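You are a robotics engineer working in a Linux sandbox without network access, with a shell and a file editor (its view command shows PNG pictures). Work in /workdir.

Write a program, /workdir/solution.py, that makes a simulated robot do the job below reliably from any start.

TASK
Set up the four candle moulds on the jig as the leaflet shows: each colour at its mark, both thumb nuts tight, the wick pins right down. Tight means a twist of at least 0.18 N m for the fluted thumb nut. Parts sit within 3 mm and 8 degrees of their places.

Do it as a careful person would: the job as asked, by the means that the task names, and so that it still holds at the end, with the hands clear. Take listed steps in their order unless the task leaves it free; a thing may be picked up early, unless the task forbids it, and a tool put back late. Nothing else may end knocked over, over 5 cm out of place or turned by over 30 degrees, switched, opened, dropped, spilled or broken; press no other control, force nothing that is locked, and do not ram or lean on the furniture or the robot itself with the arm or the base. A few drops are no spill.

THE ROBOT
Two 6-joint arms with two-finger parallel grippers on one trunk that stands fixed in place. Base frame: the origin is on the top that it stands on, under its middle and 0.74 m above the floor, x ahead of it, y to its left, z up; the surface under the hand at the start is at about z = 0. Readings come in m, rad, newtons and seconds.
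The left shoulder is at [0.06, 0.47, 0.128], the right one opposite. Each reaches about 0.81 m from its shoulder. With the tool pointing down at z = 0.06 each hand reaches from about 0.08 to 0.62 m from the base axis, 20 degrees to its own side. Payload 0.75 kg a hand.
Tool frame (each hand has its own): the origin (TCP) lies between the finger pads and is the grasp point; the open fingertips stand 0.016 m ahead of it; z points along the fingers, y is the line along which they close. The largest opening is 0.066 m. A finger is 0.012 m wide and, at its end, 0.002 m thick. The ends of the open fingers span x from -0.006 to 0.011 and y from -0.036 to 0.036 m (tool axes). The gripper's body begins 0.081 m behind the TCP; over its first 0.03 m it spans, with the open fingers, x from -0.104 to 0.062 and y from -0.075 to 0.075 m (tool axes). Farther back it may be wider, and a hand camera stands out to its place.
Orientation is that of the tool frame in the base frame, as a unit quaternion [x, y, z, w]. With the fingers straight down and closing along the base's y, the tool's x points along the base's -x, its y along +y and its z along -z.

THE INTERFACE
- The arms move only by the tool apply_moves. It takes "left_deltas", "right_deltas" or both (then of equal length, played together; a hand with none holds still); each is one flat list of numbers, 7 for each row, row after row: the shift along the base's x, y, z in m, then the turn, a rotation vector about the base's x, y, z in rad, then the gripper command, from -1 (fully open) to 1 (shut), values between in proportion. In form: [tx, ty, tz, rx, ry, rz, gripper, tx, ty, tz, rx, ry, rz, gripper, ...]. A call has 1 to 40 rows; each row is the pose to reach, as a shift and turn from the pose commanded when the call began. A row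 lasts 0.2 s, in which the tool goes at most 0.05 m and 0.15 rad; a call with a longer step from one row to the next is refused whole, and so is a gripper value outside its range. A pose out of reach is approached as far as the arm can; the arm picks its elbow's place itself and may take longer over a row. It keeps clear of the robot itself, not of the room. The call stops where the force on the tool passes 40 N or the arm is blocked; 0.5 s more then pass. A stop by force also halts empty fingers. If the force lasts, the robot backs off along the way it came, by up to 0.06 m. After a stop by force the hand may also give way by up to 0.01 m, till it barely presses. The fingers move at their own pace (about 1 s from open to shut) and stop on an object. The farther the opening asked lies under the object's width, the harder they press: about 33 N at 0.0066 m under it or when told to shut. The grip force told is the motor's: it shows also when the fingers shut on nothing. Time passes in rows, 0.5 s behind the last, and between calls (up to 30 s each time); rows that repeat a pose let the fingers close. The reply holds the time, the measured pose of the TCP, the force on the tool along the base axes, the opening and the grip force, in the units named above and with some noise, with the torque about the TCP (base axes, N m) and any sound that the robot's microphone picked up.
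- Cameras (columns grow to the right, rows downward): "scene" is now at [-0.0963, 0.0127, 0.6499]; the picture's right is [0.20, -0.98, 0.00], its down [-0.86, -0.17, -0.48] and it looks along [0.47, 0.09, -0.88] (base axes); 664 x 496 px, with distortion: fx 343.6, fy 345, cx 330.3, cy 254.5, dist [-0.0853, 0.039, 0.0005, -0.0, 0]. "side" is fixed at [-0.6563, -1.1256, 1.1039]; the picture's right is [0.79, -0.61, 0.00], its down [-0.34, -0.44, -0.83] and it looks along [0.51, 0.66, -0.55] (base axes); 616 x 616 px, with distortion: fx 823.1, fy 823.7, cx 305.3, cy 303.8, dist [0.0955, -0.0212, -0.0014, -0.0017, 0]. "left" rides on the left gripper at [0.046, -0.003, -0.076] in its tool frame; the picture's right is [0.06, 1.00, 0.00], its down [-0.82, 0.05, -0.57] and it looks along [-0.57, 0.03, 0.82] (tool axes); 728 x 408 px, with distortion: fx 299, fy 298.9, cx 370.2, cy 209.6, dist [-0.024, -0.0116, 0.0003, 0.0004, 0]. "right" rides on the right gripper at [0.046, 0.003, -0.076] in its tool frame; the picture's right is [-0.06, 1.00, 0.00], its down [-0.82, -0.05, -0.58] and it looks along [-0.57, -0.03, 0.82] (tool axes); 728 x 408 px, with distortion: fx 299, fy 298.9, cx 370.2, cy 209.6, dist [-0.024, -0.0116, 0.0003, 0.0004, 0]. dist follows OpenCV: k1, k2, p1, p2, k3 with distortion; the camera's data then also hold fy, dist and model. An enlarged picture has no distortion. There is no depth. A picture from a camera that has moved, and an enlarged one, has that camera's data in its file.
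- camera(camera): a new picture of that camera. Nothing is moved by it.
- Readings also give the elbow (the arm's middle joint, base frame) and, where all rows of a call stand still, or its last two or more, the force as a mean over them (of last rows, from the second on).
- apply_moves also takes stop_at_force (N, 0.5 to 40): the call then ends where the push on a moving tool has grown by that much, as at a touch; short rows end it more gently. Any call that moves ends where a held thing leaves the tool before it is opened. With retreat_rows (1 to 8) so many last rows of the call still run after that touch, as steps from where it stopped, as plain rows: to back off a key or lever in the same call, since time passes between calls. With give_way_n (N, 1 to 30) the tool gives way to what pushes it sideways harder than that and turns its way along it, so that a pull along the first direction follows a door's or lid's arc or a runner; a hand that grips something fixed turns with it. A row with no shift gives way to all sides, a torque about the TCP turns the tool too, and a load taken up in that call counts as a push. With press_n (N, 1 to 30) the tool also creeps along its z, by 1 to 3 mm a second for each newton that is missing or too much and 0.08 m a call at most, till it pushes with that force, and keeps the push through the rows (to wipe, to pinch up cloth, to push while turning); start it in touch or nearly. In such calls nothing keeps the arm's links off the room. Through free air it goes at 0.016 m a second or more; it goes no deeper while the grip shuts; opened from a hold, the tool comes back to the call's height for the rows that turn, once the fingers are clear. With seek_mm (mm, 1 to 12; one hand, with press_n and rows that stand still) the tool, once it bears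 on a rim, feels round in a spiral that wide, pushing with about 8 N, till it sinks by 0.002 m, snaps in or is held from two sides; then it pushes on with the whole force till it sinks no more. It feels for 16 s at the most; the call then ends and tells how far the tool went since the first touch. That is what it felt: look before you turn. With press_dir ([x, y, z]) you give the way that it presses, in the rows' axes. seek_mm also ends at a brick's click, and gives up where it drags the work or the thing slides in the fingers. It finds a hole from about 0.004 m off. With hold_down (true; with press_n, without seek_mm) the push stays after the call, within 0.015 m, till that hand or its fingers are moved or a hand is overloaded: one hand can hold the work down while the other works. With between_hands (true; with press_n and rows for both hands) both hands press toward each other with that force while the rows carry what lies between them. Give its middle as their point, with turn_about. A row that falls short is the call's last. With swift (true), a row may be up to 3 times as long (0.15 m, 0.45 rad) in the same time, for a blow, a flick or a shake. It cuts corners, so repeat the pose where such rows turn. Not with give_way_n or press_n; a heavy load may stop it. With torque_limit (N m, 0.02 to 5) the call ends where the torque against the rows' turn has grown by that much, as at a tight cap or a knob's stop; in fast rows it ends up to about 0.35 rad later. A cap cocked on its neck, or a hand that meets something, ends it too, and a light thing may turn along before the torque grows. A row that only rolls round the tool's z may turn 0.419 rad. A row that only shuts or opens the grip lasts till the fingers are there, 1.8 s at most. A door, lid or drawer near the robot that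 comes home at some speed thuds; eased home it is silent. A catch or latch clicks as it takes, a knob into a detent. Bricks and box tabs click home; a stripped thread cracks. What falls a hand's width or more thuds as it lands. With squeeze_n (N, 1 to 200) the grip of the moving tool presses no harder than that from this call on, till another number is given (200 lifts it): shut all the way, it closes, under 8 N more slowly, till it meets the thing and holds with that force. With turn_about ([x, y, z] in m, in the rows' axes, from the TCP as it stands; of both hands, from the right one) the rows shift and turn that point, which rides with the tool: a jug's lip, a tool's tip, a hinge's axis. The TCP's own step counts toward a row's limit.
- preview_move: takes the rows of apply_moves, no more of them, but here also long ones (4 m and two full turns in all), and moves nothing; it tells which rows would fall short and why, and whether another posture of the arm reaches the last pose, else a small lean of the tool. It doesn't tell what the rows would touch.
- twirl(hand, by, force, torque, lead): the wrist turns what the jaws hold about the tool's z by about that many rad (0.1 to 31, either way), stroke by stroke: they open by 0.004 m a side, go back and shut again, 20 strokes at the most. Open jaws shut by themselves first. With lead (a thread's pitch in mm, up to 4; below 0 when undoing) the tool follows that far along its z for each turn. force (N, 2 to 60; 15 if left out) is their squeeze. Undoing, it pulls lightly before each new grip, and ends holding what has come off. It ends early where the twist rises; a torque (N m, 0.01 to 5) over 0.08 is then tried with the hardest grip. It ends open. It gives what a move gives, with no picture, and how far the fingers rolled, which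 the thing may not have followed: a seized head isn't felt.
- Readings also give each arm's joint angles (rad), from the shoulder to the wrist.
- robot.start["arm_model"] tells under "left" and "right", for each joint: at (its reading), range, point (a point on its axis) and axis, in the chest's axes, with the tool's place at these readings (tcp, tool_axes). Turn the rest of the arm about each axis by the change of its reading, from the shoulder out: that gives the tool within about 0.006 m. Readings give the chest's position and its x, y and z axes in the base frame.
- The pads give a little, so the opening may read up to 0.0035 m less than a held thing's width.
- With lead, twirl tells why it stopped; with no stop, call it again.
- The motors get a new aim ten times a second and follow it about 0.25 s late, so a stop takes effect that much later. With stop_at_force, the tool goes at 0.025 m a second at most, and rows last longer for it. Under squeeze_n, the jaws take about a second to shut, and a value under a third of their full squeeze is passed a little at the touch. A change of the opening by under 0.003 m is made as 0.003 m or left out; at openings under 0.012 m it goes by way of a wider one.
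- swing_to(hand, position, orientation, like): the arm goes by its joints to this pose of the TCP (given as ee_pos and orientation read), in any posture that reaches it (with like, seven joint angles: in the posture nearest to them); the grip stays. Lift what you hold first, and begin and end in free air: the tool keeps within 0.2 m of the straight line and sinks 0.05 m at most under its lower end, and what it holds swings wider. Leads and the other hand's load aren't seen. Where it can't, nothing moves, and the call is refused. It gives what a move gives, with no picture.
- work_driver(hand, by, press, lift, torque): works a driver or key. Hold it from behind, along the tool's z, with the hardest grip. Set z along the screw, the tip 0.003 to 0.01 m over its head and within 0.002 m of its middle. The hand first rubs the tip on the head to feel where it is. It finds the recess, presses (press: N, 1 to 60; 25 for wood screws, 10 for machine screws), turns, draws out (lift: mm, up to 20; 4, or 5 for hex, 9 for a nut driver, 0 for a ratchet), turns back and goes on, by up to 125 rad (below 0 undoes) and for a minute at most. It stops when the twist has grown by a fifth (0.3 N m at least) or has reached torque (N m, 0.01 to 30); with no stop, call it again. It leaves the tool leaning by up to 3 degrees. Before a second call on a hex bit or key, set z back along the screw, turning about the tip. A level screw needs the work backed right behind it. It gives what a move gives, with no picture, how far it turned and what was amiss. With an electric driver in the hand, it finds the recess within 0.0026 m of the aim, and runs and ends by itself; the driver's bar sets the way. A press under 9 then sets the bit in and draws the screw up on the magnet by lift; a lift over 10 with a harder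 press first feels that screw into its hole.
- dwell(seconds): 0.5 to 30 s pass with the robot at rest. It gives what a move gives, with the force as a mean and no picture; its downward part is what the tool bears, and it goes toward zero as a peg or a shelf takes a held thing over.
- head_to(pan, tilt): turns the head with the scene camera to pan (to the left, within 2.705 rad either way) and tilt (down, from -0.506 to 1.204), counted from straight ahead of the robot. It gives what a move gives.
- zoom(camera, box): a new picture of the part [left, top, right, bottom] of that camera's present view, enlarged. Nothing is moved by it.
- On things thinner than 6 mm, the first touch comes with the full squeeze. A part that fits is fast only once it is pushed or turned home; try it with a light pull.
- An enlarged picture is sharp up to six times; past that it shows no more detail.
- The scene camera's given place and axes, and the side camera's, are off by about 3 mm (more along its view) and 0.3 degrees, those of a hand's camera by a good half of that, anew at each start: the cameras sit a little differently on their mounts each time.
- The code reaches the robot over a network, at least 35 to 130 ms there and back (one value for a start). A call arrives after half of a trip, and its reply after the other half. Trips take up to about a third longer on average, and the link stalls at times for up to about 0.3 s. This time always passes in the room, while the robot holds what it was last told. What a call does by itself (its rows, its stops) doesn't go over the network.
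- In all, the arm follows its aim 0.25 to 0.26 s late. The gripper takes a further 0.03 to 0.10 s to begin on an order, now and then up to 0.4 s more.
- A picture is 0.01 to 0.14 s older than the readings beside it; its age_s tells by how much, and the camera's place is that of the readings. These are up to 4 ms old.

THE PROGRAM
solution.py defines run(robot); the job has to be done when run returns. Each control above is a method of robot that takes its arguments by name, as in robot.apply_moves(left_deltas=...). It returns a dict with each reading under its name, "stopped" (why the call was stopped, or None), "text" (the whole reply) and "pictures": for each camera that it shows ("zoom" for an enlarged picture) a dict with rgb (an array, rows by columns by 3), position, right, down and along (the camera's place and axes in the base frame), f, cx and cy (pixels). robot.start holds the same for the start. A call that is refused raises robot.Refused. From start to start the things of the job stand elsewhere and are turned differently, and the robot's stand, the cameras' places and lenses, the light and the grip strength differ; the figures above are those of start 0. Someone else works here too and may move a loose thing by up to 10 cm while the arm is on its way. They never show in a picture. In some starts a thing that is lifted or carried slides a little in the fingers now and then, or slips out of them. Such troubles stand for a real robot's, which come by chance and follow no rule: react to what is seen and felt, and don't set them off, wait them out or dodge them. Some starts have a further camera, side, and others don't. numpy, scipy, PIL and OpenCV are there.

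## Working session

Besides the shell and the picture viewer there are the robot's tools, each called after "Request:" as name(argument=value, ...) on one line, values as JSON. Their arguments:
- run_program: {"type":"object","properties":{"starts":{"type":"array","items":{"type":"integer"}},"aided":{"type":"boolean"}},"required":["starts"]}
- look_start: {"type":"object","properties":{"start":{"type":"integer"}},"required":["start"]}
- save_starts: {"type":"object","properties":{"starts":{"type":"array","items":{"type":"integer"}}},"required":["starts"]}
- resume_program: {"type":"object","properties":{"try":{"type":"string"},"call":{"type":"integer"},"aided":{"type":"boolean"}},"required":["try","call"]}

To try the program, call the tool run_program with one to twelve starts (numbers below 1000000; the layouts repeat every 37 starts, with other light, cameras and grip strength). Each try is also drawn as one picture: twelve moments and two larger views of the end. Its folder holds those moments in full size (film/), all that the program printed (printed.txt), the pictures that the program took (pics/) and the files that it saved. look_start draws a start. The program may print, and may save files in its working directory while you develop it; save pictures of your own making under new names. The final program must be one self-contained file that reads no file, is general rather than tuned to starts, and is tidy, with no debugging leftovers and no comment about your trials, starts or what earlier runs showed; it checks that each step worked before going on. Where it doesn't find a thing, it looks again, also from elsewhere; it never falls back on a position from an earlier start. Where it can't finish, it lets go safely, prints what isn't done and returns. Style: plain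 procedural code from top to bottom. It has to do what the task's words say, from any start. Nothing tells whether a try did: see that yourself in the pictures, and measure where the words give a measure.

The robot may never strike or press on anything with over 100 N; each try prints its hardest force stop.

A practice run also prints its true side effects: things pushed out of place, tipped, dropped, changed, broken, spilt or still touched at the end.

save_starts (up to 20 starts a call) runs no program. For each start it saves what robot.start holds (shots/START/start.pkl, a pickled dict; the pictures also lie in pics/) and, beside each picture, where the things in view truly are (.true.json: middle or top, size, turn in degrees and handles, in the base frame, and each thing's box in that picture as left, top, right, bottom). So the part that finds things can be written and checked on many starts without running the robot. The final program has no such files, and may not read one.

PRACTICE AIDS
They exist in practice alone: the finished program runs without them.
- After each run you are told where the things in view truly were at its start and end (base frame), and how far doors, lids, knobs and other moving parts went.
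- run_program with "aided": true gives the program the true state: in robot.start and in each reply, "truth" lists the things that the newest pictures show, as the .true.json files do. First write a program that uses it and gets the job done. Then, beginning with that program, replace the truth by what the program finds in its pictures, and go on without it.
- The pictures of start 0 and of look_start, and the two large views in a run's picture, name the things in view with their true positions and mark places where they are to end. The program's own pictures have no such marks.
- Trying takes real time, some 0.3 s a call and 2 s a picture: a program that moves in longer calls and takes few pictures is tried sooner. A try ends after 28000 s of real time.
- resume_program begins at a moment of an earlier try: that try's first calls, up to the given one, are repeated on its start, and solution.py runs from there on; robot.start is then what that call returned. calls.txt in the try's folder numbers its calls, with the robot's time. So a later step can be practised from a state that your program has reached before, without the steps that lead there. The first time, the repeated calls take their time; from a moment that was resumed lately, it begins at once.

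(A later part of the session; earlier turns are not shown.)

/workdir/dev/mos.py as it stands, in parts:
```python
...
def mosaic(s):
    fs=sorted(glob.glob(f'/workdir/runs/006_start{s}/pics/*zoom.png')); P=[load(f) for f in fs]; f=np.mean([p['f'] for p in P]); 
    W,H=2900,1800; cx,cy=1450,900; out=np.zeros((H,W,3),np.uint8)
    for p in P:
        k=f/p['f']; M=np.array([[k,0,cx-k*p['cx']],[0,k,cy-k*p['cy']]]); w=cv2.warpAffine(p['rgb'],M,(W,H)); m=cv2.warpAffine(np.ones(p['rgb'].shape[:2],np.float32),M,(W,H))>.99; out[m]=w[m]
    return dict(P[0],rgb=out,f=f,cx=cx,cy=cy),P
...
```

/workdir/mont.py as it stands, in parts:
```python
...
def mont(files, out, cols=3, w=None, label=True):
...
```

```bash
cd /workdir; cat src/f_hand.py src/g_find.py
```

```text
# ---------------------------------------------------------------- the hands and their cameras

TIP = 16 * MM


def add_hull(model, points):
    planes = np.unique(np.round(ConvexHull(np.array(points) * MM).equations, 6), axis=0)
    model["solids"].append((planes * [1, 1, 1, -1], None))
    model["corners"] += [np.array(p) * MM for p in points if p[2] < 0]


@functools.cache
def hand_model(opening):
    """The gripper in the tool frame (opening in mm): its bulk, and the edges of the fingers that its camera sees."""
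    model, half = dict(new_model(), corners=[]), opening / 2
    for s in (-1, 1):
        add_line(model, (8.2, s * (half + 2.6), 15.9), (15.6, s * (half + 17.3), -20))
        add_line(model, (8.2, s * (half + 0.1), 15.9), (-1.5, s * (half + 0.1), 15.9))
        add_line(model, (-1.5, s * (half + 0.1), 15.9), (-19, s * (half + 4.8), -35))
        add_hull(model, [(x, s * (half + y), z) for xs, ys, z in (
            ((-4, 9), (-0.4, 3), 16.5), ((-14, 17), (2, 19), -20), ((-27, 28), (4, 28), -54), ((-25, 25), (2, 28), -81))
            for x in xs for y in ys])
    for xs, ys, zs in (((-27, 23), (-76, 76), (-112, -80)), ((20, 60), (-11, 11), (-98, -79)),
                       ((-112, -58), (-23, 23), (-145, -92)), ((-60, 30), (-30, 30), (-230, -108))):
        add_hull(model, [(x, y, z) for x in xs for y in ys for z in zs])
    return model


def hand_body(hand, pose=None):
    return hand_model(round(arms[hand]["width"] / MM)), tool_pose(hand) if pose is None else pose


def snap(hand):
    """A picture of the hand's camera, placed by what is known of the arm."""
    view = make_view(cell["robot"].camera(camera=hand)["pictures"][hand])
    view["pose"] = tool_pose(hand) @ arms[hand]["eye"]
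    return view


def find_fingers(hand, views):
    """Finds how the camera sits on the hand, from where it sees the open fingers."""
    fingers, eye = dict(hand_model(66), solids=[]), arms[hand]["eye"]
    brightest = np.max([view["rgb"].max(2) for view in views], 0)
    view = dict(views[0], pose=eye, cache={}, rgb=np.repeat(np.clip(brightest, 30, 160)[..., None], 3, 2))
    motion, share, _ = fit_edges([view], [(fingers, np.eye(4))], [2 * MM] * 3 + [0.003] * 3, pivot=eye[:3, 3],
                                 reaches=(24, 16, 8, 4, 2))
    if share > 0.6:
        arms[hand]["eye"] = inverse(motion) @ eye
    return share > 0.6


def arm_doubt(hand):
    """The covariance of the tool's pose; what was learnt locally fades as the arm moves on."""
    arm = arms[hand]
    keep = np.exp(-length((arm["q"] - arm["looked at"]) * [1, 1, 1, 0.5, 0.5, 0.3]) / 0.4 - 0.02)
    scale = np.r_[np.ones(len(ERROR_DOUBT) - 6), [keep] * 6]
    arm["doubt"] = arm["doubt"] * np.outer(scale, scale) + np.diag(ERROR_DOUBT ** 2 * (1 - scale ** 2))
    arm["error"], arm["looked at"] = arm["error"] * scale, arm["q"].copy()
    B = error_basis(hand, arm["q"])
    return B @ arm["doubt"] @ B.T


def learn_pose(hand, motion, prior, cov):
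    """Takes in a fit that had to move the room by this motion: in truth the tool is off by its inverse."""
    arm, B = arms[hand], error_basis(hand, arms[hand]["q"])
    before = tool_pose(hand)
    gain = arm["doubt"] @ B.T @ np.linalg.inv(prior)
    step = gain @ gap(inverse(motion) @ before, before)
    arm["error"] = arm["error"] + step
    arm["doubt"] = arm["doubt"] - gain @ (prior - cov) @ gain.T
    arm["error"][-6:] += gap(nudged(before, B @ step), tool_pose(hand))


def turned_onto(view, bodies, others, reach, rolls):
    """The motion about the camera that lays the bodies' edges best on the picture's, by search."""
    eye, axes, best = view["pose"][:3, 3], view["pose"][:3, :3], (-1, np.eye(4))
    for roll in rolls:
        motion = nudged(np.eye(4), np.r_[0, 0, 0, roll * axes[:, 2]], eye)
        _, pixels, normals, _ = edges_in_view(view, [(model, motion @ pose) for model, pose in bodies], others)
        if len(pixels) > 20:
            shift, score = best_shift(view, pixels, normals, reach, 2.0)
            a, b = (axes @ np.r_[(pixels.mean(0) + s - view["centre"]) / view["f"], 1] for s in (0, shift))
            if score > best[0]:
                best = score, nudged(motion, np.r_[0, 0, 0, np.cross(a / length(a), b / length(b))], eye)
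    return best[1]


def take_bearings(hand, view, bodies, others):
    """Corrects what is known of the arm from things of known place in its picture; tells how well they fitted."""
    prior, tool = arm_doubt(hand), tool_pose(hand)
    view["pose"] = tool @ arms[hand]["eye"]
    others = others + [hand_body(hand)]
    rough = np.sqrt(np.trace(prior[3:, 3:])) > 1.5 * DEG
    best = (0, None, None)
    for reach in (44,) if rough else (0, 20):
        guess = turned_onto(view, bodies, others, reach, np.arange(-6, 7, 2) * DEG * rough if rough else [0]) if reach else np.eye(4)
        motion, share, cov = fit_edges([view], [(model, guess @ pose) for model, pose in bodies], prior, others, tool[:3, 3],
                                       (16, 12, 8, 6, 4, 2, 2) if rough else (8, 6, 4, 2, 2), inverse(guess))
        best = max(best, (share, motion @ guess, cov), key=lambda fit: fit[0])
        if share > 0.6:
            break
    if best[0] > 0.45:
        learn_pose(hand, best[1], prior, best[2])
        view["pose"] = tool_pose(hand) @ arms[hand]["eye"]
    return best[0]


# ---------------------------------------------------------------- finding things in a picture

JIG = jig_model()
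HUE = {"bar": "steel", "nut": "brass", "pin": "black"}
SPAN = {"seal": 54 * MM, "tube": 48 * MM, "cap": 48 * MM, "bar": 26 * MM, "nut": 30 * MM, "pin": 18 * MM, "jig": 90 * MM}


def ramp(x, zero, one):
    return np.clip((x - zero) / (one - zero), 0, 1)


def wood_of(view):
    """The table's colour in a picture (logarithms), which all other colours are measured from."""
    c = np.log(view["rgb"][::4, ::4].reshape(-1, 3) + 12)
    red, blue = c[:, 0] - c[:, 1], c[:, 2] - c[:, 1]
    wooden = (red > 0) & (red < 0.3) & (blue < -0.13) & (blue > -0.6) & (c[:, 1] > 4.6)
    return np.median(c[wooden], 0) if wooden.sum() > 100 else np.log([222, 200, 156])


def likeness(view, hue):
    """For each pixel, how well it has one of the kit's colours (0 to 1)."""
    if "tint" not in view["cache"]:
        c = np.log(cv2.GaussianBlur(view["rgb"], (0, 0), 0.8) + 12) - np.float32(view.setdefault("wood", wood_of(view)))
        view["cache"]["tint"] = c[..., 0] - c[..., 1], c[..., 2] - c[..., 1], c.mean(2)
    red, blue, light = view["cache"]["tint"]
    if hue == "pink":
        return ramp(blue, 0.05, 0.15) * ramp(red, -0.01, 0.05) * ramp(blue - 1.2 * red, 0.3, 0.18) * ramp(light, -1.5, -1.1)
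    if hue == "purple":
        return ramp(blue - 1.2 * red, 0.1, 0.22) * ramp(red, -0.01, 0.05) * ramp(light, -1.5, -1.1)
    if hue == "teal":
        return ramp(red, -0.11, -0.18) * ramp(blue, -0.08, 0.02)
    if hue == "yellow":
        return ramp(-blue - 2 * red, 0.03, 0.15) * ramp(blue, -0.03, -0.1)
    if hue == "brass":
        return ramp(blue, -0.3, -0.5) * ramp(red, 0.1, 0.2)
    if hue == "steel":
        return ramp(blue, 0.04, 0.14) * ramp(np.abs(red + 0.05), 0.14, 0.08) * ramp(light, -1.4, -1.1)
    if hue == "black":
        return ramp(light, -0.6, -0.9) * ramp(blue, -0.25, -0.1) * ramp(np.abs(red), 0.3, 0.2)
    return ramp(np.abs(red - 0.02), 0.16, 0.1) * ramp(blue, 0.17, 0.12) * ramp(blue, -0.4, -0.3)


def level_map(view, image, centre, radius, z, cell_size):
    """An image laid on the level z around a centre, and the place of each of its cells."""
    steps = np.arange(-radius, radius + cell_size / 2, cell_size)
    grid = np.stack(np.meshgrid(centre[0] + steps, centre[1] + steps, [z], indexing="ij"), -1)[:, :, 0]
    pixels = project(view, grid)
    return sample(image, pixels) * in_frame(view, pixels, 0), grid


def likely_places(view, hue, span, centre, radius, z, count):
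    """The middles of the best patches of a colour and of a size."""
    flat, grid = level_map(view, likeness(view, hue), centre, radius + span, z, 3 * MM)
    size = span / (3 * MM)
    contrast = cv2.GaussianBlur(flat, (0, 0), 0.4 * size) - 0.8 * cv2.GaussianBlur(flat, (0, 0), 0.9 * size)
    peaks = (contrast >= cv2.dilate(contrast, np.ones((int(size / 2) | 1,) * 2))) & (contrast > 0.03)
    peaks &= length(grid[..., :2] - centre[:2]) < radius
    return grid[peaks][np.argsort(-contrast[peaks])[:count]]


def patch_of(view, point, radius, grain=MM):
    """The part of a picture around a point, resampled so that a pixel there is about one grain."""
    scale = carry(inverse(view["pose"]), point)[2] / view["f"][0] / grain
    half = int(radius / grain)
    offset = half - scale * project(view, point)
    source = view["rgb"] if scale > 0.6 else cv2.blur(view["rgb"], (int(1 / scale + 0.5),) * 2)
    rgb = cv2.warpAffine(source, np.c_[np.eye(2) * scale, offset], (2 * half + 1,) * 2, borderMode=cv2.BORDER_REPLICATE)
    return dict(view, rgb=rgb, f=view["f"] * scale, centre=view["centre"] * scale + offset, cache={},
                wood=view.setdefault("wood", wood_of(view)))


def covered(view, bodies, stride=2):
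    """Which pixels of a picture the bodies cover."""
    height, width = view["rgb"].shape[:2]
    pixels = np.stack(np.meshgrid(np.arange(0, width, stride), np.arange(0, height, stride)), -1)
    hidden = ~unhidden(view["pose"][:3, 3], onto_level(view, pixels, -2 * MM), bodies).reshape(pixels.shape[:2])
    return cv2.warpAffine(hidden.astype(np.float32), np.eye(2, 3) * stride, (width, height), borderMode=cv2.BORDER_REPLICATE)


def colour_stencil(view, model, pose, free=1.0):
    """Weights that are positive on a body's image and negative on a seam around it."""
    inside = covered(view, [(model, pose)])
    seam = (cv2.dilate(inside, np.ones((11, 11))) - cv2.dilate(inside, np.ones((3, 3)))) * free
    return inside * free / max((inside * free).sum(), 0.4 * inside.sum(), 1) - 0.6 * seam / max(seam.sum(), 1)


def slid_onto(patch, hue, model, pose, z, reach):
    """The body shifted over the level z to where its colour and its edges match best, and how well they do."""
    _, pixels, normals, _ = edges_in_view(patch, [(model, pose)])
    stencil = np.zeros(patch["rgb"].shape, np.float32)
    stencil[..., 0] = colour_stencil(patch, model, pose)
    doubled = np.c_[normals[:, 0] ** 2 - normals[:, 1] ** 2, 2 * normals[:, 0] * normals[:, 1]]
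    np.add.at(stencil[..., 1:], tuple(np.rint(pixels[:, ::-1]).astype(int).T), 1.5 * doubled / max(len(pixels), 20))
    image = np.dstack([likeness(patch, hue), edge_energy(patch, 1.3)]).astype(np.float32)
    score = cv2.matchTemplate(image, stencil[reach:-reach, reach:-reach], cv2.TM_CCORR)
    shift = np.array(np.unravel_index(score.argmax(), score.shape))[::-1] - reach
    middle = np.array(patch["rgb"].shape[:2]) // 2
    a, b = onto_level(patch, [middle, middle + shift], z)
    return score.max(), shifted(pose, b - a)


def middle_of(model, pose):
    return carry(pose, (model["points"].min(0) + model["points"].max(0)) / 2)


def radius_of(model):
    return length(np.ptp(model["points"], axis=0)) / 2


def colour_match(view, hue, model, pose, others):
    """How well a body's image has its colour and its surroundings have not, where other bodies do not hide them."""
    middle, radius = middle_of(model, pose), radius_of(model)
    patch, eye = patch_of(view, middle, radius + 10 * MM, max(MM, radius / 60)), view["pose"][:3, 3]
    nearer = [(m, p) for m, p in others if length(p[:3, 3] - eye) < length(pose[:3, 3] - eye) and m is not JIG]
    return float((likeness(patch, hue) * colour_stencil(patch, model, pose, 1 - covered(patch, nearer, 3))).sum())


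def spot(view, kind, hue, model, stances, centre, radius, others=(), loose=(1.5 * MM, 0.5 * DEG), count=6):
    """The places within a radius where a thing may be, in one of the stances, as (score, pose), best first.

    loose tells how far its height and its lean may differ from the stance's.
    """
    z = np.mean([middle_of(model, stance)[2] for stance in stances])
    grain = max(MM, radius_of(model) / 70)
    guesses, found = [], []
    for place in likely_places(view, hue, SPAN[kind], centre, radius, z, count):
        reach = int((8 * MM + 0.35 * radius_of(model)) / grain)
        patch = patch_of(view, place, radius_of(model) + (reach + 5) * grain, grain)
        starts = [shifted(stance, (place - middle_of(model, stance)) * [1, 1, 0]) for stance in stances]
        guesses.append(max((slid_onto(patch, hue, model, pose, z, reach) for pose in starts), key=lambda guess: guess[0]))
    for rough, pose in sorted(guesses, key=lambda guess: -guess[0])[:4]:
        if rough > 0.35:
            middle = middle_of(model, pose)
            coarse = 2.5 * grain * view["f"][0] / length(middle - view["pose"][:3, 3])
            motion, share, _ = fit_edges([view], [(model, pose)], [4 * MM, 4 * MM, loose[0], loose[1], loose[1], 8 * DEG], others,
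                                         middle, (max(4, 1.5 * coarse), max(3, coarse), 3, 2, 2))
            found.append((share * max(colour_match(view, hue, model, motion @ pose, others), 0) ** 0.5, motion @ pose))
    return sorted(found, key=lambda fit: -fit[0])


def period_of(part):
    """The least turn about its axis that leaves a part the same; nothing for a round one."""
    sides = {"bar": 2, "nut": 12, "pin": 0}.get(part["kind"], SIDES.get(part["colour"]))
    return 2 * np.pi / sides if sides else 0.0


def turned_stances(stance, period, step):
    return [make_pose([0, 0, 0], rot_z(yaw)) @ stance for yaw in np.linspace(0, period, max(1, round(period / step)), False)]


def upright_stances(part, z=0.0):
    return turned_stances(make_pose([0, 0, z]), period_of(part), (9 if part["kind"] == "bar" else 15) * DEG)


def lying_stances(part):
    """A tube on its side."""
    return turned_stances(make_pose([0, 0, (BORE[part["colour"]] + 3.3) * MM], rot_y(90 * DEG)), np.pi, 12 * DEG)


def new_part(kind, colour=None):
    return {"kind": kind, "colour": colour, "name": f"{colour} {kind}" if colour else kind, "model": part_model(kind, colour),
            "hue": HUE.get(kind, colour), "pose": None, "seat": None}


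def spot_part(view, part, stances, centre, radius, others=(), **options):
    return spot(view, part["kind"], part["hue"], part["model"], stances, centre, radius, others, **options)


def big_things(view, beyond):
    """Points on the leaflet, the box, the tins and the walls: the feet of all that is large and not table."""
    strange = (1 - likeness(view, "wood")) * (1 - likeness(view, "black"))
    flat, grid = level_map(view, strange, np.array([beyond + 0.1, 0.1]), 0.9, 0.0, 4 * MM)
    mask = cv2.morphologyEx((flat > 0.5).astype(np.uint8), cv2.MORPH_CLOSE, np.ones((3, 3)))
    mask = cv2.morphologyEx(mask, cv2.MORPH_OPEN, np.ones((3, 25)))
    mask = cv2.morphologyEx(mask, cv2.MORPH_CLOSE, np.ones((15, 3)))
    mask = cv2.morphologyEx(mask, cv2.MORPH_OPEN, np.ones((17, 25))) * (grid[..., 0] > beyond)
    feet = grid[(np.cumsum(mask, 0) == 1) & (mask > 0)][::2]
    return np.vstack([feet + [0.15 * z, 0, z] for z in np.arange(0.0, 0.26, 0.015)])
```

```bash
cd /workdir; cat src/h_survey.py src/i_plan.py; cat dev/build.py dev/rec.py dev/e4.py dev/p1.py dev/ld.py dev/mos.py dev/tr.py
```

```text
# ---------------------------------------------------------------- the survey of the table

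SURE, LIKELY = 0.55, 0.42
TABLE_REACH = 0.72

parts = []
places = []


def rack_model():
    model = new_model()
    add_prism(model, 4, (12, 85), 0, RACK_TOP)
    return model


RACK = rack_model()


def head_view(picture):
    view = make_view(picture)
    view["pose"] = view["read"] @ cell.get("head error", np.eye(4))
    return view


def panorama():
    """The head camera's whole view in three times the detail, put together from nine enlarged pictures."""
    plain = cell["plain"] = head_view(cell["robot"].camera(camera="scene")["pictures"]["scene"])
    height, width = plain["rgb"].shape[:2]
    f, size = 3 * plain["f"][0], (3 * width, 3 * height)
    total, weight = np.zeros(size[::-1] + (3,), np.float32), np.full(size[::-1], 1e-6, np.float32)
    for left in np.linspace(0, 0.64 * width, 3):
        for top in np.linspace(0, 0.64 * height, 3):
            box = [int(left), int(top), int(left + 0.36 * width), int(top + 0.36 * height)]
            tile = head_view(cell["robot"].zoom(camera="scene", box=box)["pictures"]["zoom"])
            scale = f / tile["f"][0]
            warp = np.c_[np.eye(2) * scale, 3 * plain["centre"] - scale * tile["centre"]]
            rows, columns = (np.minimum(np.arange(n), np.arange(n)[::-1]) for n in tile["rgb"].shape[:2])
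            fade = cv2.warpAffine(np.minimum.outer(rows, columns).astype(np.float32), warp, size)
            total += cv2.warpAffine(tile["rgb"], warp, size, borderMode=cv2.BORDER_REPLICATE) * fade[..., None]
            weight += fade
    return dict(plain, rgb=total / weight[..., None], f=np.array([f, f]), centre=3 * plain["centre"], dist=np.zeros(5), cache={})


def close_up(point, radius):
    """An enlarged picture from the head camera of what lies around a point."""
    plain = cell["plain"]
    size = np.array(plain["rgb"].shape[1::-1])
    half = size * np.clip(radius * plain["f"][0] / length(point - plain["pose"][:3, 3]) / size[1], 1 / 12, 0.49)
    middle = np.clip(project(plain, point), half, size - half)
    box = np.r_[middle - half, middle + half].astype(int).tolist()
    return head_view(cell["robot"].zoom(camera="scene", box=box)["pictures"]["zoom"])


def find_jig(view):
    """Finds the jig, and from its standing level on the table how far the head camera is off."""
    stances = [make_pose([0, 0, 0], rot_z(yaw)) for yaw in np.arange(-24, 25, 6) * DEG]
    found = spot(view, "jig", "steel", JIG, stances, np.array([0.28, 0.0]), 0.4, loose=(4 * MM, 0.4 * DEG), count=8)
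    if not found or found[0][0] < SURE:
        return False
    seen, along = found[0][1], view["pose"][:3, 2]
    cell["jig"] = make_pose(seen[:3, 3] - along * seen[2, 3] / along[2], rot_z(yaw_of(seen)))
    view["pose"] = cell["plain"]["pose"] = cell["jig"] @ inverse(seen) @ view["pose"]
    cell["head error"] = inverse(view["read"]) @ view["pose"]
    cell["big things"] = big_things(view, cell["jig"][0, 3] + 0.12)
    return True


def list_the_work():
    """The parts, and their places in the order of the leaflet."""
    for kind in SEAT_Z:
        spots = [(None, y) for y in STUD_Y] if kind in ("bar", "nut") else STATION_Y.items()
        for colour, y in spots:
            part = new_part(kind, None if kind == "pin" else colour)
            name = f"{colour} {kind}" if colour else f"{'left' if y > 0 else 'right'} {kind}"
            pose = cell["jig"] @ make_pose([0, y * MM, SEAT_Z[kind] * MM], rot_z(90 * DEG))
            parts.append(part)
            places.append({"kind": kind, "colour": part["colour"], "name": name, "y": y, "pose": pose, "part": None})


def body_of(part):
    return part["model"], part["pose"]


def fixed_bodies():
    """The jig and what is seated on it."""
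    return [(JIG, cell["jig"])] + [body_of(part) for part in parts if part["seat"]]


def loose_parts():
    held = [arm["holds"] for arm in arms.values()]
    return [part for part in parts if not part["seat"] and not any(part is other for other in held)]


def loose_bodies(but=None):
    """The rack and the parts that are known to lie about."""
    rack = [(RACK, cell["rack"])] if "rack" in cell else []
    return rack + [body_of(part) for part in loose_parts() if part["pose"] is not None and part is not but]


def near(bodies, point, radius):
    return [(model, pose) for model, pose in bodies if length((middle_of(model, pose) - point)[:2]) < radius + radius_of(model)]


def is_taken(part, pose):
    """Whether another part is already known to be there."""
    middle = middle_of(part["model"], pose)
    return any(length(middle_of(*body_of(other)) - middle) < 0.35 * (SPAN[part["kind"]] + SPAN[other["kind"]])
               for other in parts if other is not part and other["pose"] is not None and not other["seat"])


def levelled(part, pose, stance):
    """A pose that was fitted, put back on the stance's height and lean."""
    turned = make_pose([0, 0, 0], rot_z(yaw_of(pose @ inverse(stance)))) @ stance
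    return shifted(turned, (middle_of(part["model"], pose) - middle_of(part["model"], turned)) * [1, 1, 0])


def sightings(view, part, centre, radius, others, odd):
    """Where a part may be in a picture, as (score, pose); odd says whether it may also have fallen over."""
    others = near(others, centre, radius + 0.1)
    if part["kind"] == "pin":
        return spot_part(view, part, upright_stances(part, PIN_FOOT * MM), centre, radius, others, loose=(1.5 * MM, 2 * DEG), count=10)
    kinds = [upright_stances(part)] + ([lying_stances(part)] if odd and part["kind"] == "tube" else [])
    return [(score, levelled(part, pose, stances[0])) for stances in kinds
            for score, pose in spot_part(view, part, stances, centre, radius, others, count=6 if part["colour"] else 10)]


def recognise(view, wanted, centre, radius, others=()):
    """Gives each wanted part the place that matches it best: first the plain cases, then those half hidden or fallen."""
    for part in wanted:
        part["pose"] = None
    for least, odd in ((SURE, False), (LIKELY, True)):
        missing, bodies = [part for part in wanted if part["pose"] is None], list(others) + fixed_bodies() + loose_bodies()
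        found = {part["name"]: part for part in missing}
        found = {name: sightings(view, part, centre, radius, bodies, odd) for name, part in found.items()}
        for score, pose, part in sorted([(*fit, part) for part in missing for fit in found[part["name"]]], key=lambda fit: -fit[0]):
            if score > least and part["pose"] is None and not is_taken(part, pose):
                part["pose"] = pose


def find_rack():
    """The rack is under the row of pins."""
    feet = np.array([part["pose"][:2, 3] for part in parts if part["kind"] == "pin" and part["pose"] is not None])
    if len(feet) > 1 and "rack" not in cell:
        along = np.linalg.svd(feet - feet.mean(0))[2][0]
        cell["rack"] = make_pose([*feet.mean(0), 0], rot_z(np.arctan2(along[0], -along[1])))


def survey():
    """With both hands out of the way, finds all loose parts from the head camera."""
    for hand in HANDS:
        park(hand)
    view = panorama()
    if "jig" not in cell:
        if not find_jig(view):
            return False
        list_the_work()
    recognise(view, loose_parts(), cell["jig"][:3, 3], TABLE_REACH)
    find_rack()
    return True


# ---------------------------------------------------------------- choosing hand, grip and way

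PINCH_Z = {"seal": 4.5, "tube": 56, "cap": 10, "bar": 5.5, "nut": 10.5, "pin": 100}
TIPS_Z = {"seal": 1.2, "tube": 42, "cap": 4.5, "bar": 1.2, "nut": 3, "pin": 92.5}
MOUTH_Z = {"seal": SPIGOT_TOP, "tube": SPIGOT_TOP, "cap": 94, "bar": STUD_TOP, "nut": STUD_TOP, "pin": 111}
TILTS = np.array([0, 8, -8, 16, -16, 24, -24, 32]) * DEG
OVER_ALL = 0.145
HOPELESS = 1000.0


def width_of(part):
    wall = {"seal": 8, "tube": 3.3, "cap": 4.9}.get(part["kind"])
    return MM * (2 * (BORE[part["colour"]] + wall) if wall else {"bar": 20, "nut": 28.8, "pin": 17.6}[part["kind"]])


def pinching(point, heading, tilt, depth):
    """The tool pose that has this point between the pads, depth above the lowest corner of the fingertips."""
    R = attitude(heading, tilt)
    back = min((depth - 7 * MM * abs(np.sin(tilt))) / np.cos(tilt), TIP)
    return make_pose(point - R @ [1.5 * MM, 0, TIP - back], R)


def gripping(part, pose, heading, tilt):
    kind = part["kind"]
    return pinching(carry(pose, [0, 0, PINCH_Z[kind] * MM]), heading, tilt, (PINCH_Z[kind] - TIPS_Z[kind]) * MM)


def headings_of(part, pose):
    """The headings at which the fingers close on two flats."""
    first = yaw_of(pose) + (0 if part["kind"] == "bar" else 90 * DEG) if period_of(part) else 0
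    return first + np.arange(0, 2 * np.pi - 0.01, period_of(part) or 15 * DEG)


def obstacles(but=None):
    """Points on everything that the hand must not touch."""
    ring = np.c_[np.cos(np.arange(0, 6.28, 0.1)), np.sin(np.arange(0, 6.28, 0.1)), np.zeros(63)]
    columns = [(np.zeros(3), 0.045, 0.04), (np.zeros(3), 0.025, 0.4)]
    columns += [(SHOULDER[hand] * [1, 1, 0], radius, top) for hand in HANDS for radius, top in ((0.105, 0.025), (0.075, 0.17))]
    points = [foot + ring * radius + [0, 0, z] for foot, radius, top in columns for z in np.arange(top, 0, -0.02)]
    bodies = [body for body in fixed_bodies() + loose_bodies(but) if but is None or body[1] is not but["pose"]]
    return np.vstack(points + [cell["big things"]] + [outline(model, pose, np.array([0, 0, 1.0]))[0] for model, pose in bodies])


def clearance(tool, opening, points):
    """How far the hand stays from the points, and all but its fingertips from the table."""
    model, local = hand_model(round(opening / MM)), carry(inverse(tool), points)
    local = local[(np.abs(local - [-0.025, 0, -0.1]) < [0.11, 0.1, 0.14]).all(1)]
    gaps = [(local @ planes[:, :3].T - planes[:, 3]).max(1).min() for planes, _ in model["solids"] if len(local)]
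    return min(gaps + [carry(tool, model["corners"])[:, 2].min(), 0.02])


def strain(hand, tool, rise):
    """A cost that grows as a pose, or the one above it, comes near the arm's limits."""
    low, high = joints_for(hand, tool), joints_for(hand, shifted(tool, [0, 0, rise]))
    if min(margin_of(low), margin_of(high)) < 0:
        return HOPELESS
    return 3 * ramp(high[2], 1.1, LOWEST[2]) ** 2 + 3 * ramp(abs(low[5]), 2.7, HIGHEST[5]) + 0.1 * abs(low[5]) + abs(low[3])


def cost_of(hand, tool, width, rise, points):
    """What speaks against having the tool there with a thing of that width, and the opening to come and go with."""
    cost = strain(hand, tool, rise)
    if cost >= HOPELESS:
        return cost, FULL_OPEN
    poses, options = (tool, shifted(tool, [0, 0, 0.025]), shifted(tool, -0.03 * tool[:3, 2])), []
    for spare, price in ((12 * MM, 0), (7 * MM, 1.5)):
        room = min(clearance(pose, min(width + spare, FULL_OPEN), points) for pose in poses)
        options.append((cost + price + 8 * ramp(room, 10 * MM, 0) ** 2 + 3 * max(0, -room / MM), min(width + spare, FULL_OPEN)))
        if room > 6 * MM:
            break
    return min(options)


def best_grip(hand, part, pose, tilt, rise, points):
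    """The best of the grips on a part that stands at a pose: its cost, its heading and the opening."""
    points = points[length(points[:, :2] - pose[:2, 3]) < 0.22]
    options = [(*cost_of(hand, gripping(part, pose, heading, tilt), width_of(part), rise, points), heading)
               for heading in headings_of(part, pose)]
    cost, opening, heading = min(options)
    return {"cost": cost, "opening": opening, "heading": heading, "tilt": tilt}


def rise_at(part, pose):
    """How far a part has to go straight up to be clear of where it stands."""
    if pose[2, 3] > 10 * MM:
        return MOUTH_Z[part["kind"]] * MM - pose[2, 3] + 12 * MM
    return RACK_TOP * MM + 5 * MM if part["kind"] == "pin" else 0.025


def best_leg(part, start, end, hands, points, upright=False):
    """The best way for one hand to take a part from one pose to another."""
    best = {"cost": HOPELESS}
    for hand in hands:
        for tilt in TILTS[:1] if upright else TILTS:
            price = (tilt / (14 * DEG)) ** 2
            if price < best["cost"]:
                put = best_grip(hand, part, end, tilt, rise_at(part, end), points)
                if price + put["cost"] < best["cost"]:
                    take = best_grip(hand, part, start, tilt, rise_at(part, start), points)
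                    if price + put["cost"] + take["cost"] < best["cost"]:
                        best = {"cost": price + put["cost"] + take["cost"], "hand": hand, "take": take, "put": put}
    return best


def free_spots(part, points, middle=None):
    """Bare places on the table, those first that both hands reach best, or that are nearest to a middle."""
    grid = np.stack(np.meshgrid(np.arange(0.04, 0.56, 0.015), np.arange(-0.6, 0.6, 0.015), [0.0]), -1).reshape(-1, 3)
    room = cKDTree(points[points[:, 2] < 0.14][:, :2]).query(grid[:, :2])[0] - length(part["model"]["points"][:, :2]).max()
    far = np.max([length((grid - SHOULDER[hand])[:, :2]) for hand in HANDS], 0) if middle is None else length((grid - middle)[:, :2])
    on_jig = (np.abs(carry(inverse(cell["jig"]), grid)[:, :2]) < [0.05, 0.175]).all(1)
    order, spots = np.argsort(far + 1.5 * np.maximum(0.045 - room, 0)), []
    for index in order[(room[order] > 0.014) & ~on_jig[order]]:
        if len(spots) < 4 and all(length(grid[index] - other) > 0.04 for other in spots):
            spots.append(grid[index])
    return spots


def stopovers(part, place, points):
    """Places where a part can change hands or grips: the table, or for a pin another mould."""
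    if part["kind"] == "pin":
        return [other for other in places if other["kind"] == "pin" and other["part"] is None and other is not place]
    yaws = np.linspace(0, period_of(part), 3 if period_of(part) > 1 else 1, False)
    return [{"pose": make_pose(point, rot_z(yaw))} for point in free_spots(part, points) for yaw in yaws]


def plan_move(part, place):
    """The next move toward a place: straight there, or to a stopover if that is far better."""
    points, upright = obstacles(but=part), part["kind"] == "nut"
    best = dict(best_leg(part, part["pose"], place["pose"], HANDS, points, upright), to=place)
    detour = 5 + 10 * part.get("stopovers", 0)
    if best["cost"] > detour + 2:
        for stopover in stopovers(part, place, points):
            onward = best_leg(part, stopover["pose"], place["pose"], HANDS, points, upright)["cost"] + detour
            if onward < best["cost"]:
                leg = best_leg(part, part["pose"], stopover["pose"], HANDS, points)
                if leg["cost"] + onward < best["cost"]:
                    best = dict(leg, cost=leg["cost"] + onward, to=stopover)
    return best


import sys
from ld import src
open('/workdir/solution.py','w').write((src(*sys.argv[1]) if sys.argv[1]!='all' else src())+''.join('\n'+open('/workdir/dev/'+f).read() for f in sys.argv[2:]))
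import py_compile; py_compile.compile('/workdir/solution.py',cfile='/tmp/x.pyc',doraise=True)
import pickle, time, traceback
np.set_printoptions(precision=2, suppress=True, linewidth=200)
LOG=[]; U=np.r_[[1000]*3,[57.3]*3]
class Rec:
    def __init__(s,r): s.r=r; s.start=r.start; s.Refused=r.Refused; s.n=0; s.t=0
    def __getattr__(s,name):
        def f(**k):
            s.n+=1; r=getattr(s.r,name)(**k); s.t=r.get('t',s.t)
            d={a:b for a,b in r.items() if a!='pictures'}; d.update(call=name,args=k,n=s.n); LOG.append(d); s.last=r
            return r
        return f
def finish(): pickle.dump(LOG,open('log.pkl','wb'))
def run(robot):
    robot=cell['robot']=Rec(robot); set_up_arms(robot.start)
    try: body(robot)
    except Exception: traceback.print_exc()
    finish()
def body(robot):
    T=robot.start['truth']; T=T['things'] if isinstance(T,dict) else T
    pins=[t['centre'] for t in T if t['name']=='wick pin']
    J=make_pose([pins[0][0]-0.136,round((max(p[1] for p in pins)+0.251)/.05)*.05,0]) if pins else None
    out=[]
    for h in HANDS:
        goal=make_pose(SHOULDER[h]+[0.21,0,0.172],attitude(0))
        r=take_readings(robot.swing_to(hand=h,position=list(goal[:3,3]),orientation=list(Rotation.from_matrix(goal[:3,:3]).as_quat())))
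        arms[h]['command']=backward(h,goal); out.append(('swing',h,(arms[h]['command']-arms[h]['q'])*1000,r['text'][:200]))
    robot.head_to(pan=float(np.arctan2(J[1,3],0.75)),tilt=1.0)
    robot.camera(camera='scene')
    for i in range(4):
        for j in range(3): robot.zoom(camera='scene',box=[166*i,60+124*j,166*i+166,60+124*j+124])
    JIG=jig_model()
    for h in HANDS:
        s=1 if h=='left' else -1; views=[]
        c=np.array([J[0,3],np.clip(J[1,3]+s*0.1,*sorted((s*0.03,s*0.4))),0.19])
        for k,(phi,d) in enumerate(((-90*s,0),(-20*s,0),(-180*s,0.03))):
            g=make_pose(c+[0,s*d,0],attitude(phi*DEG)); travel(h,g,0.19); e=gap(tool_pose(h),g)*U
            v=snap(h); views.append(v)
            if k==0: ok=find_fingers(h,views)
            a=tool_pose(h); sh=take_bearings(h,v,[(JIG,J)],[]); out.append((h,k,ok,round(sh,2),e,gap(tool_pose(h),a)*U,arms[h]['lag'].T*1000))
        for d in([0,0,-.012],[.003,.002,-.02],[0,0,0]):
            g2=shifted(g,d); glide(h,g2); e=gap(tool_pose(h),g2)*U; n=robot.n; ok=settle(h,g2,np.array([0,0,.016])); out.append(('settle',e,ok,robot.n-n,gap(tool_pose(h),g2)*U))
        for p in([0.4,0.35,0.16],[0.2,0.25,0.16]):
            travel(h,make_pose(np.array(p)*[1,s,1],attitude(-30*s*DEG)),0.19); snap(h)
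        park(h)
    out.append(robot.preview_move(left_deltas=[0.9,0,0,0,0,0,-1])['text'])
    open('out.txt','w').write('\n'.join(' '.join(str(x).replace('\n','') for x in o) if isinstance(o,tuple) else o for o in out))
from mos import *
from tr import *
import time
exec(src('a','b','c','d','e','f','g','h','i'))
np.set_printoptions(precision=2,suppress=True,linewidth=200)
for s in map(int,sys.argv[1:]):
    cell.clear(); parts.clear(); places.clear(); set_up_arms(pickle.load(open(f'../shots/{s}/start.pkl','rb')))
    m,_=mosaic(s); v=make_view(m); t0=time.time()
    k=950/v['f'][0]; v=dict(v,rgb=cv2.resize(v['rgb'],None,fx=k,fy=k,interpolation=cv2.INTER_AREA),f=v['f']*k,centre=(v['centre']+.5)*k-.5); cell['plain']=dict(v)
    assert find_jig(v); list_the_work(); recognise(v,loose_parts(),cell['jig'][:3,3],TABLE_REACH); find_rack()
    line='%d jig %s %.0fs missing %s:'%(s,cell['jig'][:2,3]*1000,time.time()-t0,[p['name'] for p in parts if p['pose'] is None])
    for place in places:
        C=[p for p in loose_parts() if (p['kind'],p['colour'])==(place['kind'],place['colour']) and p['pose'] is not None and lean_of(p['pose'])<.3]
        if not C: continue
        P=[(plan_move(p,place),p) for p in C]; b,p=min(P,key=lambda x:x[0]['cost']); line+=' '+place['name'][:2]+place['kind'][0]+':'
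        for _ in range(2):
            if b['cost']>=HOPELESS: line+='NONE'; break
            line+='%s%d(%.0f)'%(b['hand'][0].upper(),round(b['take']['tilt']/DEG),b['cost'])
            if b['to'] is place: break
            p['pose']=b['to']['pose']; p['stopovers']=1; b=plan_move(p,place); line+='>'
        p['pose']=place['pose']; p['seat']=place; place['part']=p
    print(line,'%.0fs'%(time.time()-t0),flush=True)
import sys, json, glob, pickle, os
def src(*names):
    return ''.join(open(f).read() for f in sorted(glob.glob('/workdir/src/*.py')) if not names or os.path.basename(f)[0] in names)
def load(f):
    import cv2
    f=f[:-4] if f.endswith('.png') else f
    p=json.load(open(f+'.json')); p['rgb']=cv2.imread(f+'.png')[:,:,::-1].copy(); return p
def draw(view,bodies,others=(),s=1,col=(0,0,255),img=None):
    import cv2, numpy as np, __main__ as M
    if img is None: img=cv2.resize(np.clip(view['rgb'],0,255).astype(np.uint8)[:,:,::-1],None,fx=s,fy=s,interpolation=cv2.INTER_CUBIC)
    _,px,_,_=M.edges_in_view(view,bodies,others)
    for u,v in px: cv2.circle(img,(int(((u+.5)*s-.5)*16),int(((v+.5)*s-.5)*16)),12,col,-1,cv2.LINE_AA,4)
    return img
sys.path.insert(0,'/workdir')
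from mont import mont
from ld import *
import numpy as np, cv2
def mosaic(s):
    fs=sorted(glob.glob(f'/workdir/runs/006_start{s}/pics/*zoom.png')); P=[load(f) for f in fs]; f=np.mean([p['f'] for p in P]); 
    W,H=2900,1800; cx,cy=1450,900; out=np.zeros((H,W,3),np.uint8)
    for p in P:
        k=f/p['f']; M=np.array([[k,0,cx-k*p['cx']],[0,k,cy-k*p['cy']]]); w=cv2.warpAffine(p['rgb'],M,(W,H)); m=cv2.warpAffine(np.ones(p['rgb'].shape[:2],np.float32),M,(W,H))>.99; out[m]=w[m]
    return dict(P[0],rgb=out,f=f,cx=cx,cy=cy),P
if __name__=='__main__':
    m,P=mosaic(13); print([(p['f'],p['cx'],p['cy']) for p in P])
    mont([m['rgb'][:,:,::-1],mosaic(10)[0]['rgb'][:,:,::-1]],'../pics/a.png',1,1450)
import pickle, numpy as np
COL={'round':'pink','square':'teal','hexagonal':'yellow','octagonal':'purple'}
def truth(T):
    T=T['things'] if isinstance(T,dict) else T; out=[]
    for t in T:
        w=t['name'].split(); kind=w[-1]; out.append((kind,COL.get(w[0]),t))
    return out
def truth_of(s): return truth(pickle.load(open(f'/workdir/shots/{s}/start.pkl','rb')).get('truth') or __import__('json').load(open(f'/workdir/shots/{s}/pics/000_scene.true.json')))
```

View /workdir/start0/pics/000_scene.png

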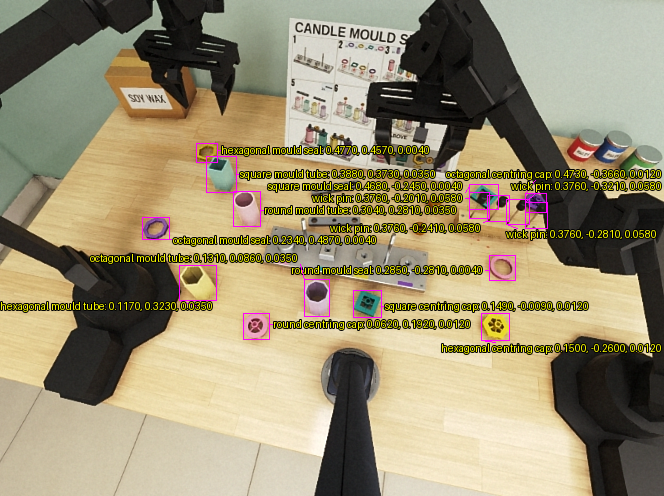

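```bash
cd /workdir/dev; cat ../mont.py; ls ../runs/006_start1/pics | head -60; python3 -c "
from mos import *
m,P=mosaic(1)
mont([m['rgb'][:,:,::-1]],'../pics/a.png',1,1500)
fs=sorted(glob.glob('../runs/006_start1/pics/*left.png'))
mont([cv2.imread(f) for f in fs[:4]],'../pics/b.png',2,728)
"
```

```text
import sys, cv2, numpy as np
def mont(files, out, cols=3, w=None, label=True):
    ims=[cv2.imread(f) if isinstance(f,str) else f for f in files]
    if w: ims=[cv2.resize(i,(w,int(i.shape[0]*w/i.shape[1])),interpolation=cv2.INTER_AREA) for i in ims]
    H=max(i.shape[0] for i in ims); W=max(i.shape[1] for i in ims)
    rows=(len(ims)+cols-1)//cols
    o=np.zeros((rows*H,cols*W,3),np.uint8)
    for k,i in enumerate(ims):
        i=i.copy()
        if label and isinstance(files[k],str): cv2.putText(i,files[k].split('/')[-1][:-4],(3,14),0,0.5,(0,0,255),1,cv2.LINE_AA)
        o[k//cols*H:k//cols*H+i.shape[0],k%cols*W:k%cols*W+i.shape[1]]=i
    cv2.imwrite(out,o)
if __name__=='__main__':
    mont(sys.argv[4:],sys.argv[1],int(sys.argv[2]),int(sys.argv[3]) or None)
000_left.json
000_left.png
000_right.json
000_right.png
000_scene.json
000_scene.png
000_side.json
000_side.png
004_scene.json
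004_scene.png
005_zoom.json
005_zoom.png
006_zoom.json
006_zoom.png
007_zoom.json
007_zoom.png
008_zoom.json
008_zoom.png
009_zoom.json
009_zoom.png
010_zoom.json
010_zoom.png
011_zoom.json
011_zoom.png
012_zoom.json
012_zoom.png
013_zoom.json
013_zoom.png
014_zoom.json
014_zoom.png
015_zoom.json
015_zoom.png
016_zoom.json
016_zoom.png
020_left.json
020_left.png
022_left.json
022_left.png
026_left.json
026_left.png
048_left.json
048_left.png
050_left.json
050_left.png
056_right.json
056_right.png
058_right.json
058_right.png
062_right.json
062_right.png
080_right.json
080_right.png
082_right.json
082_right.png
```

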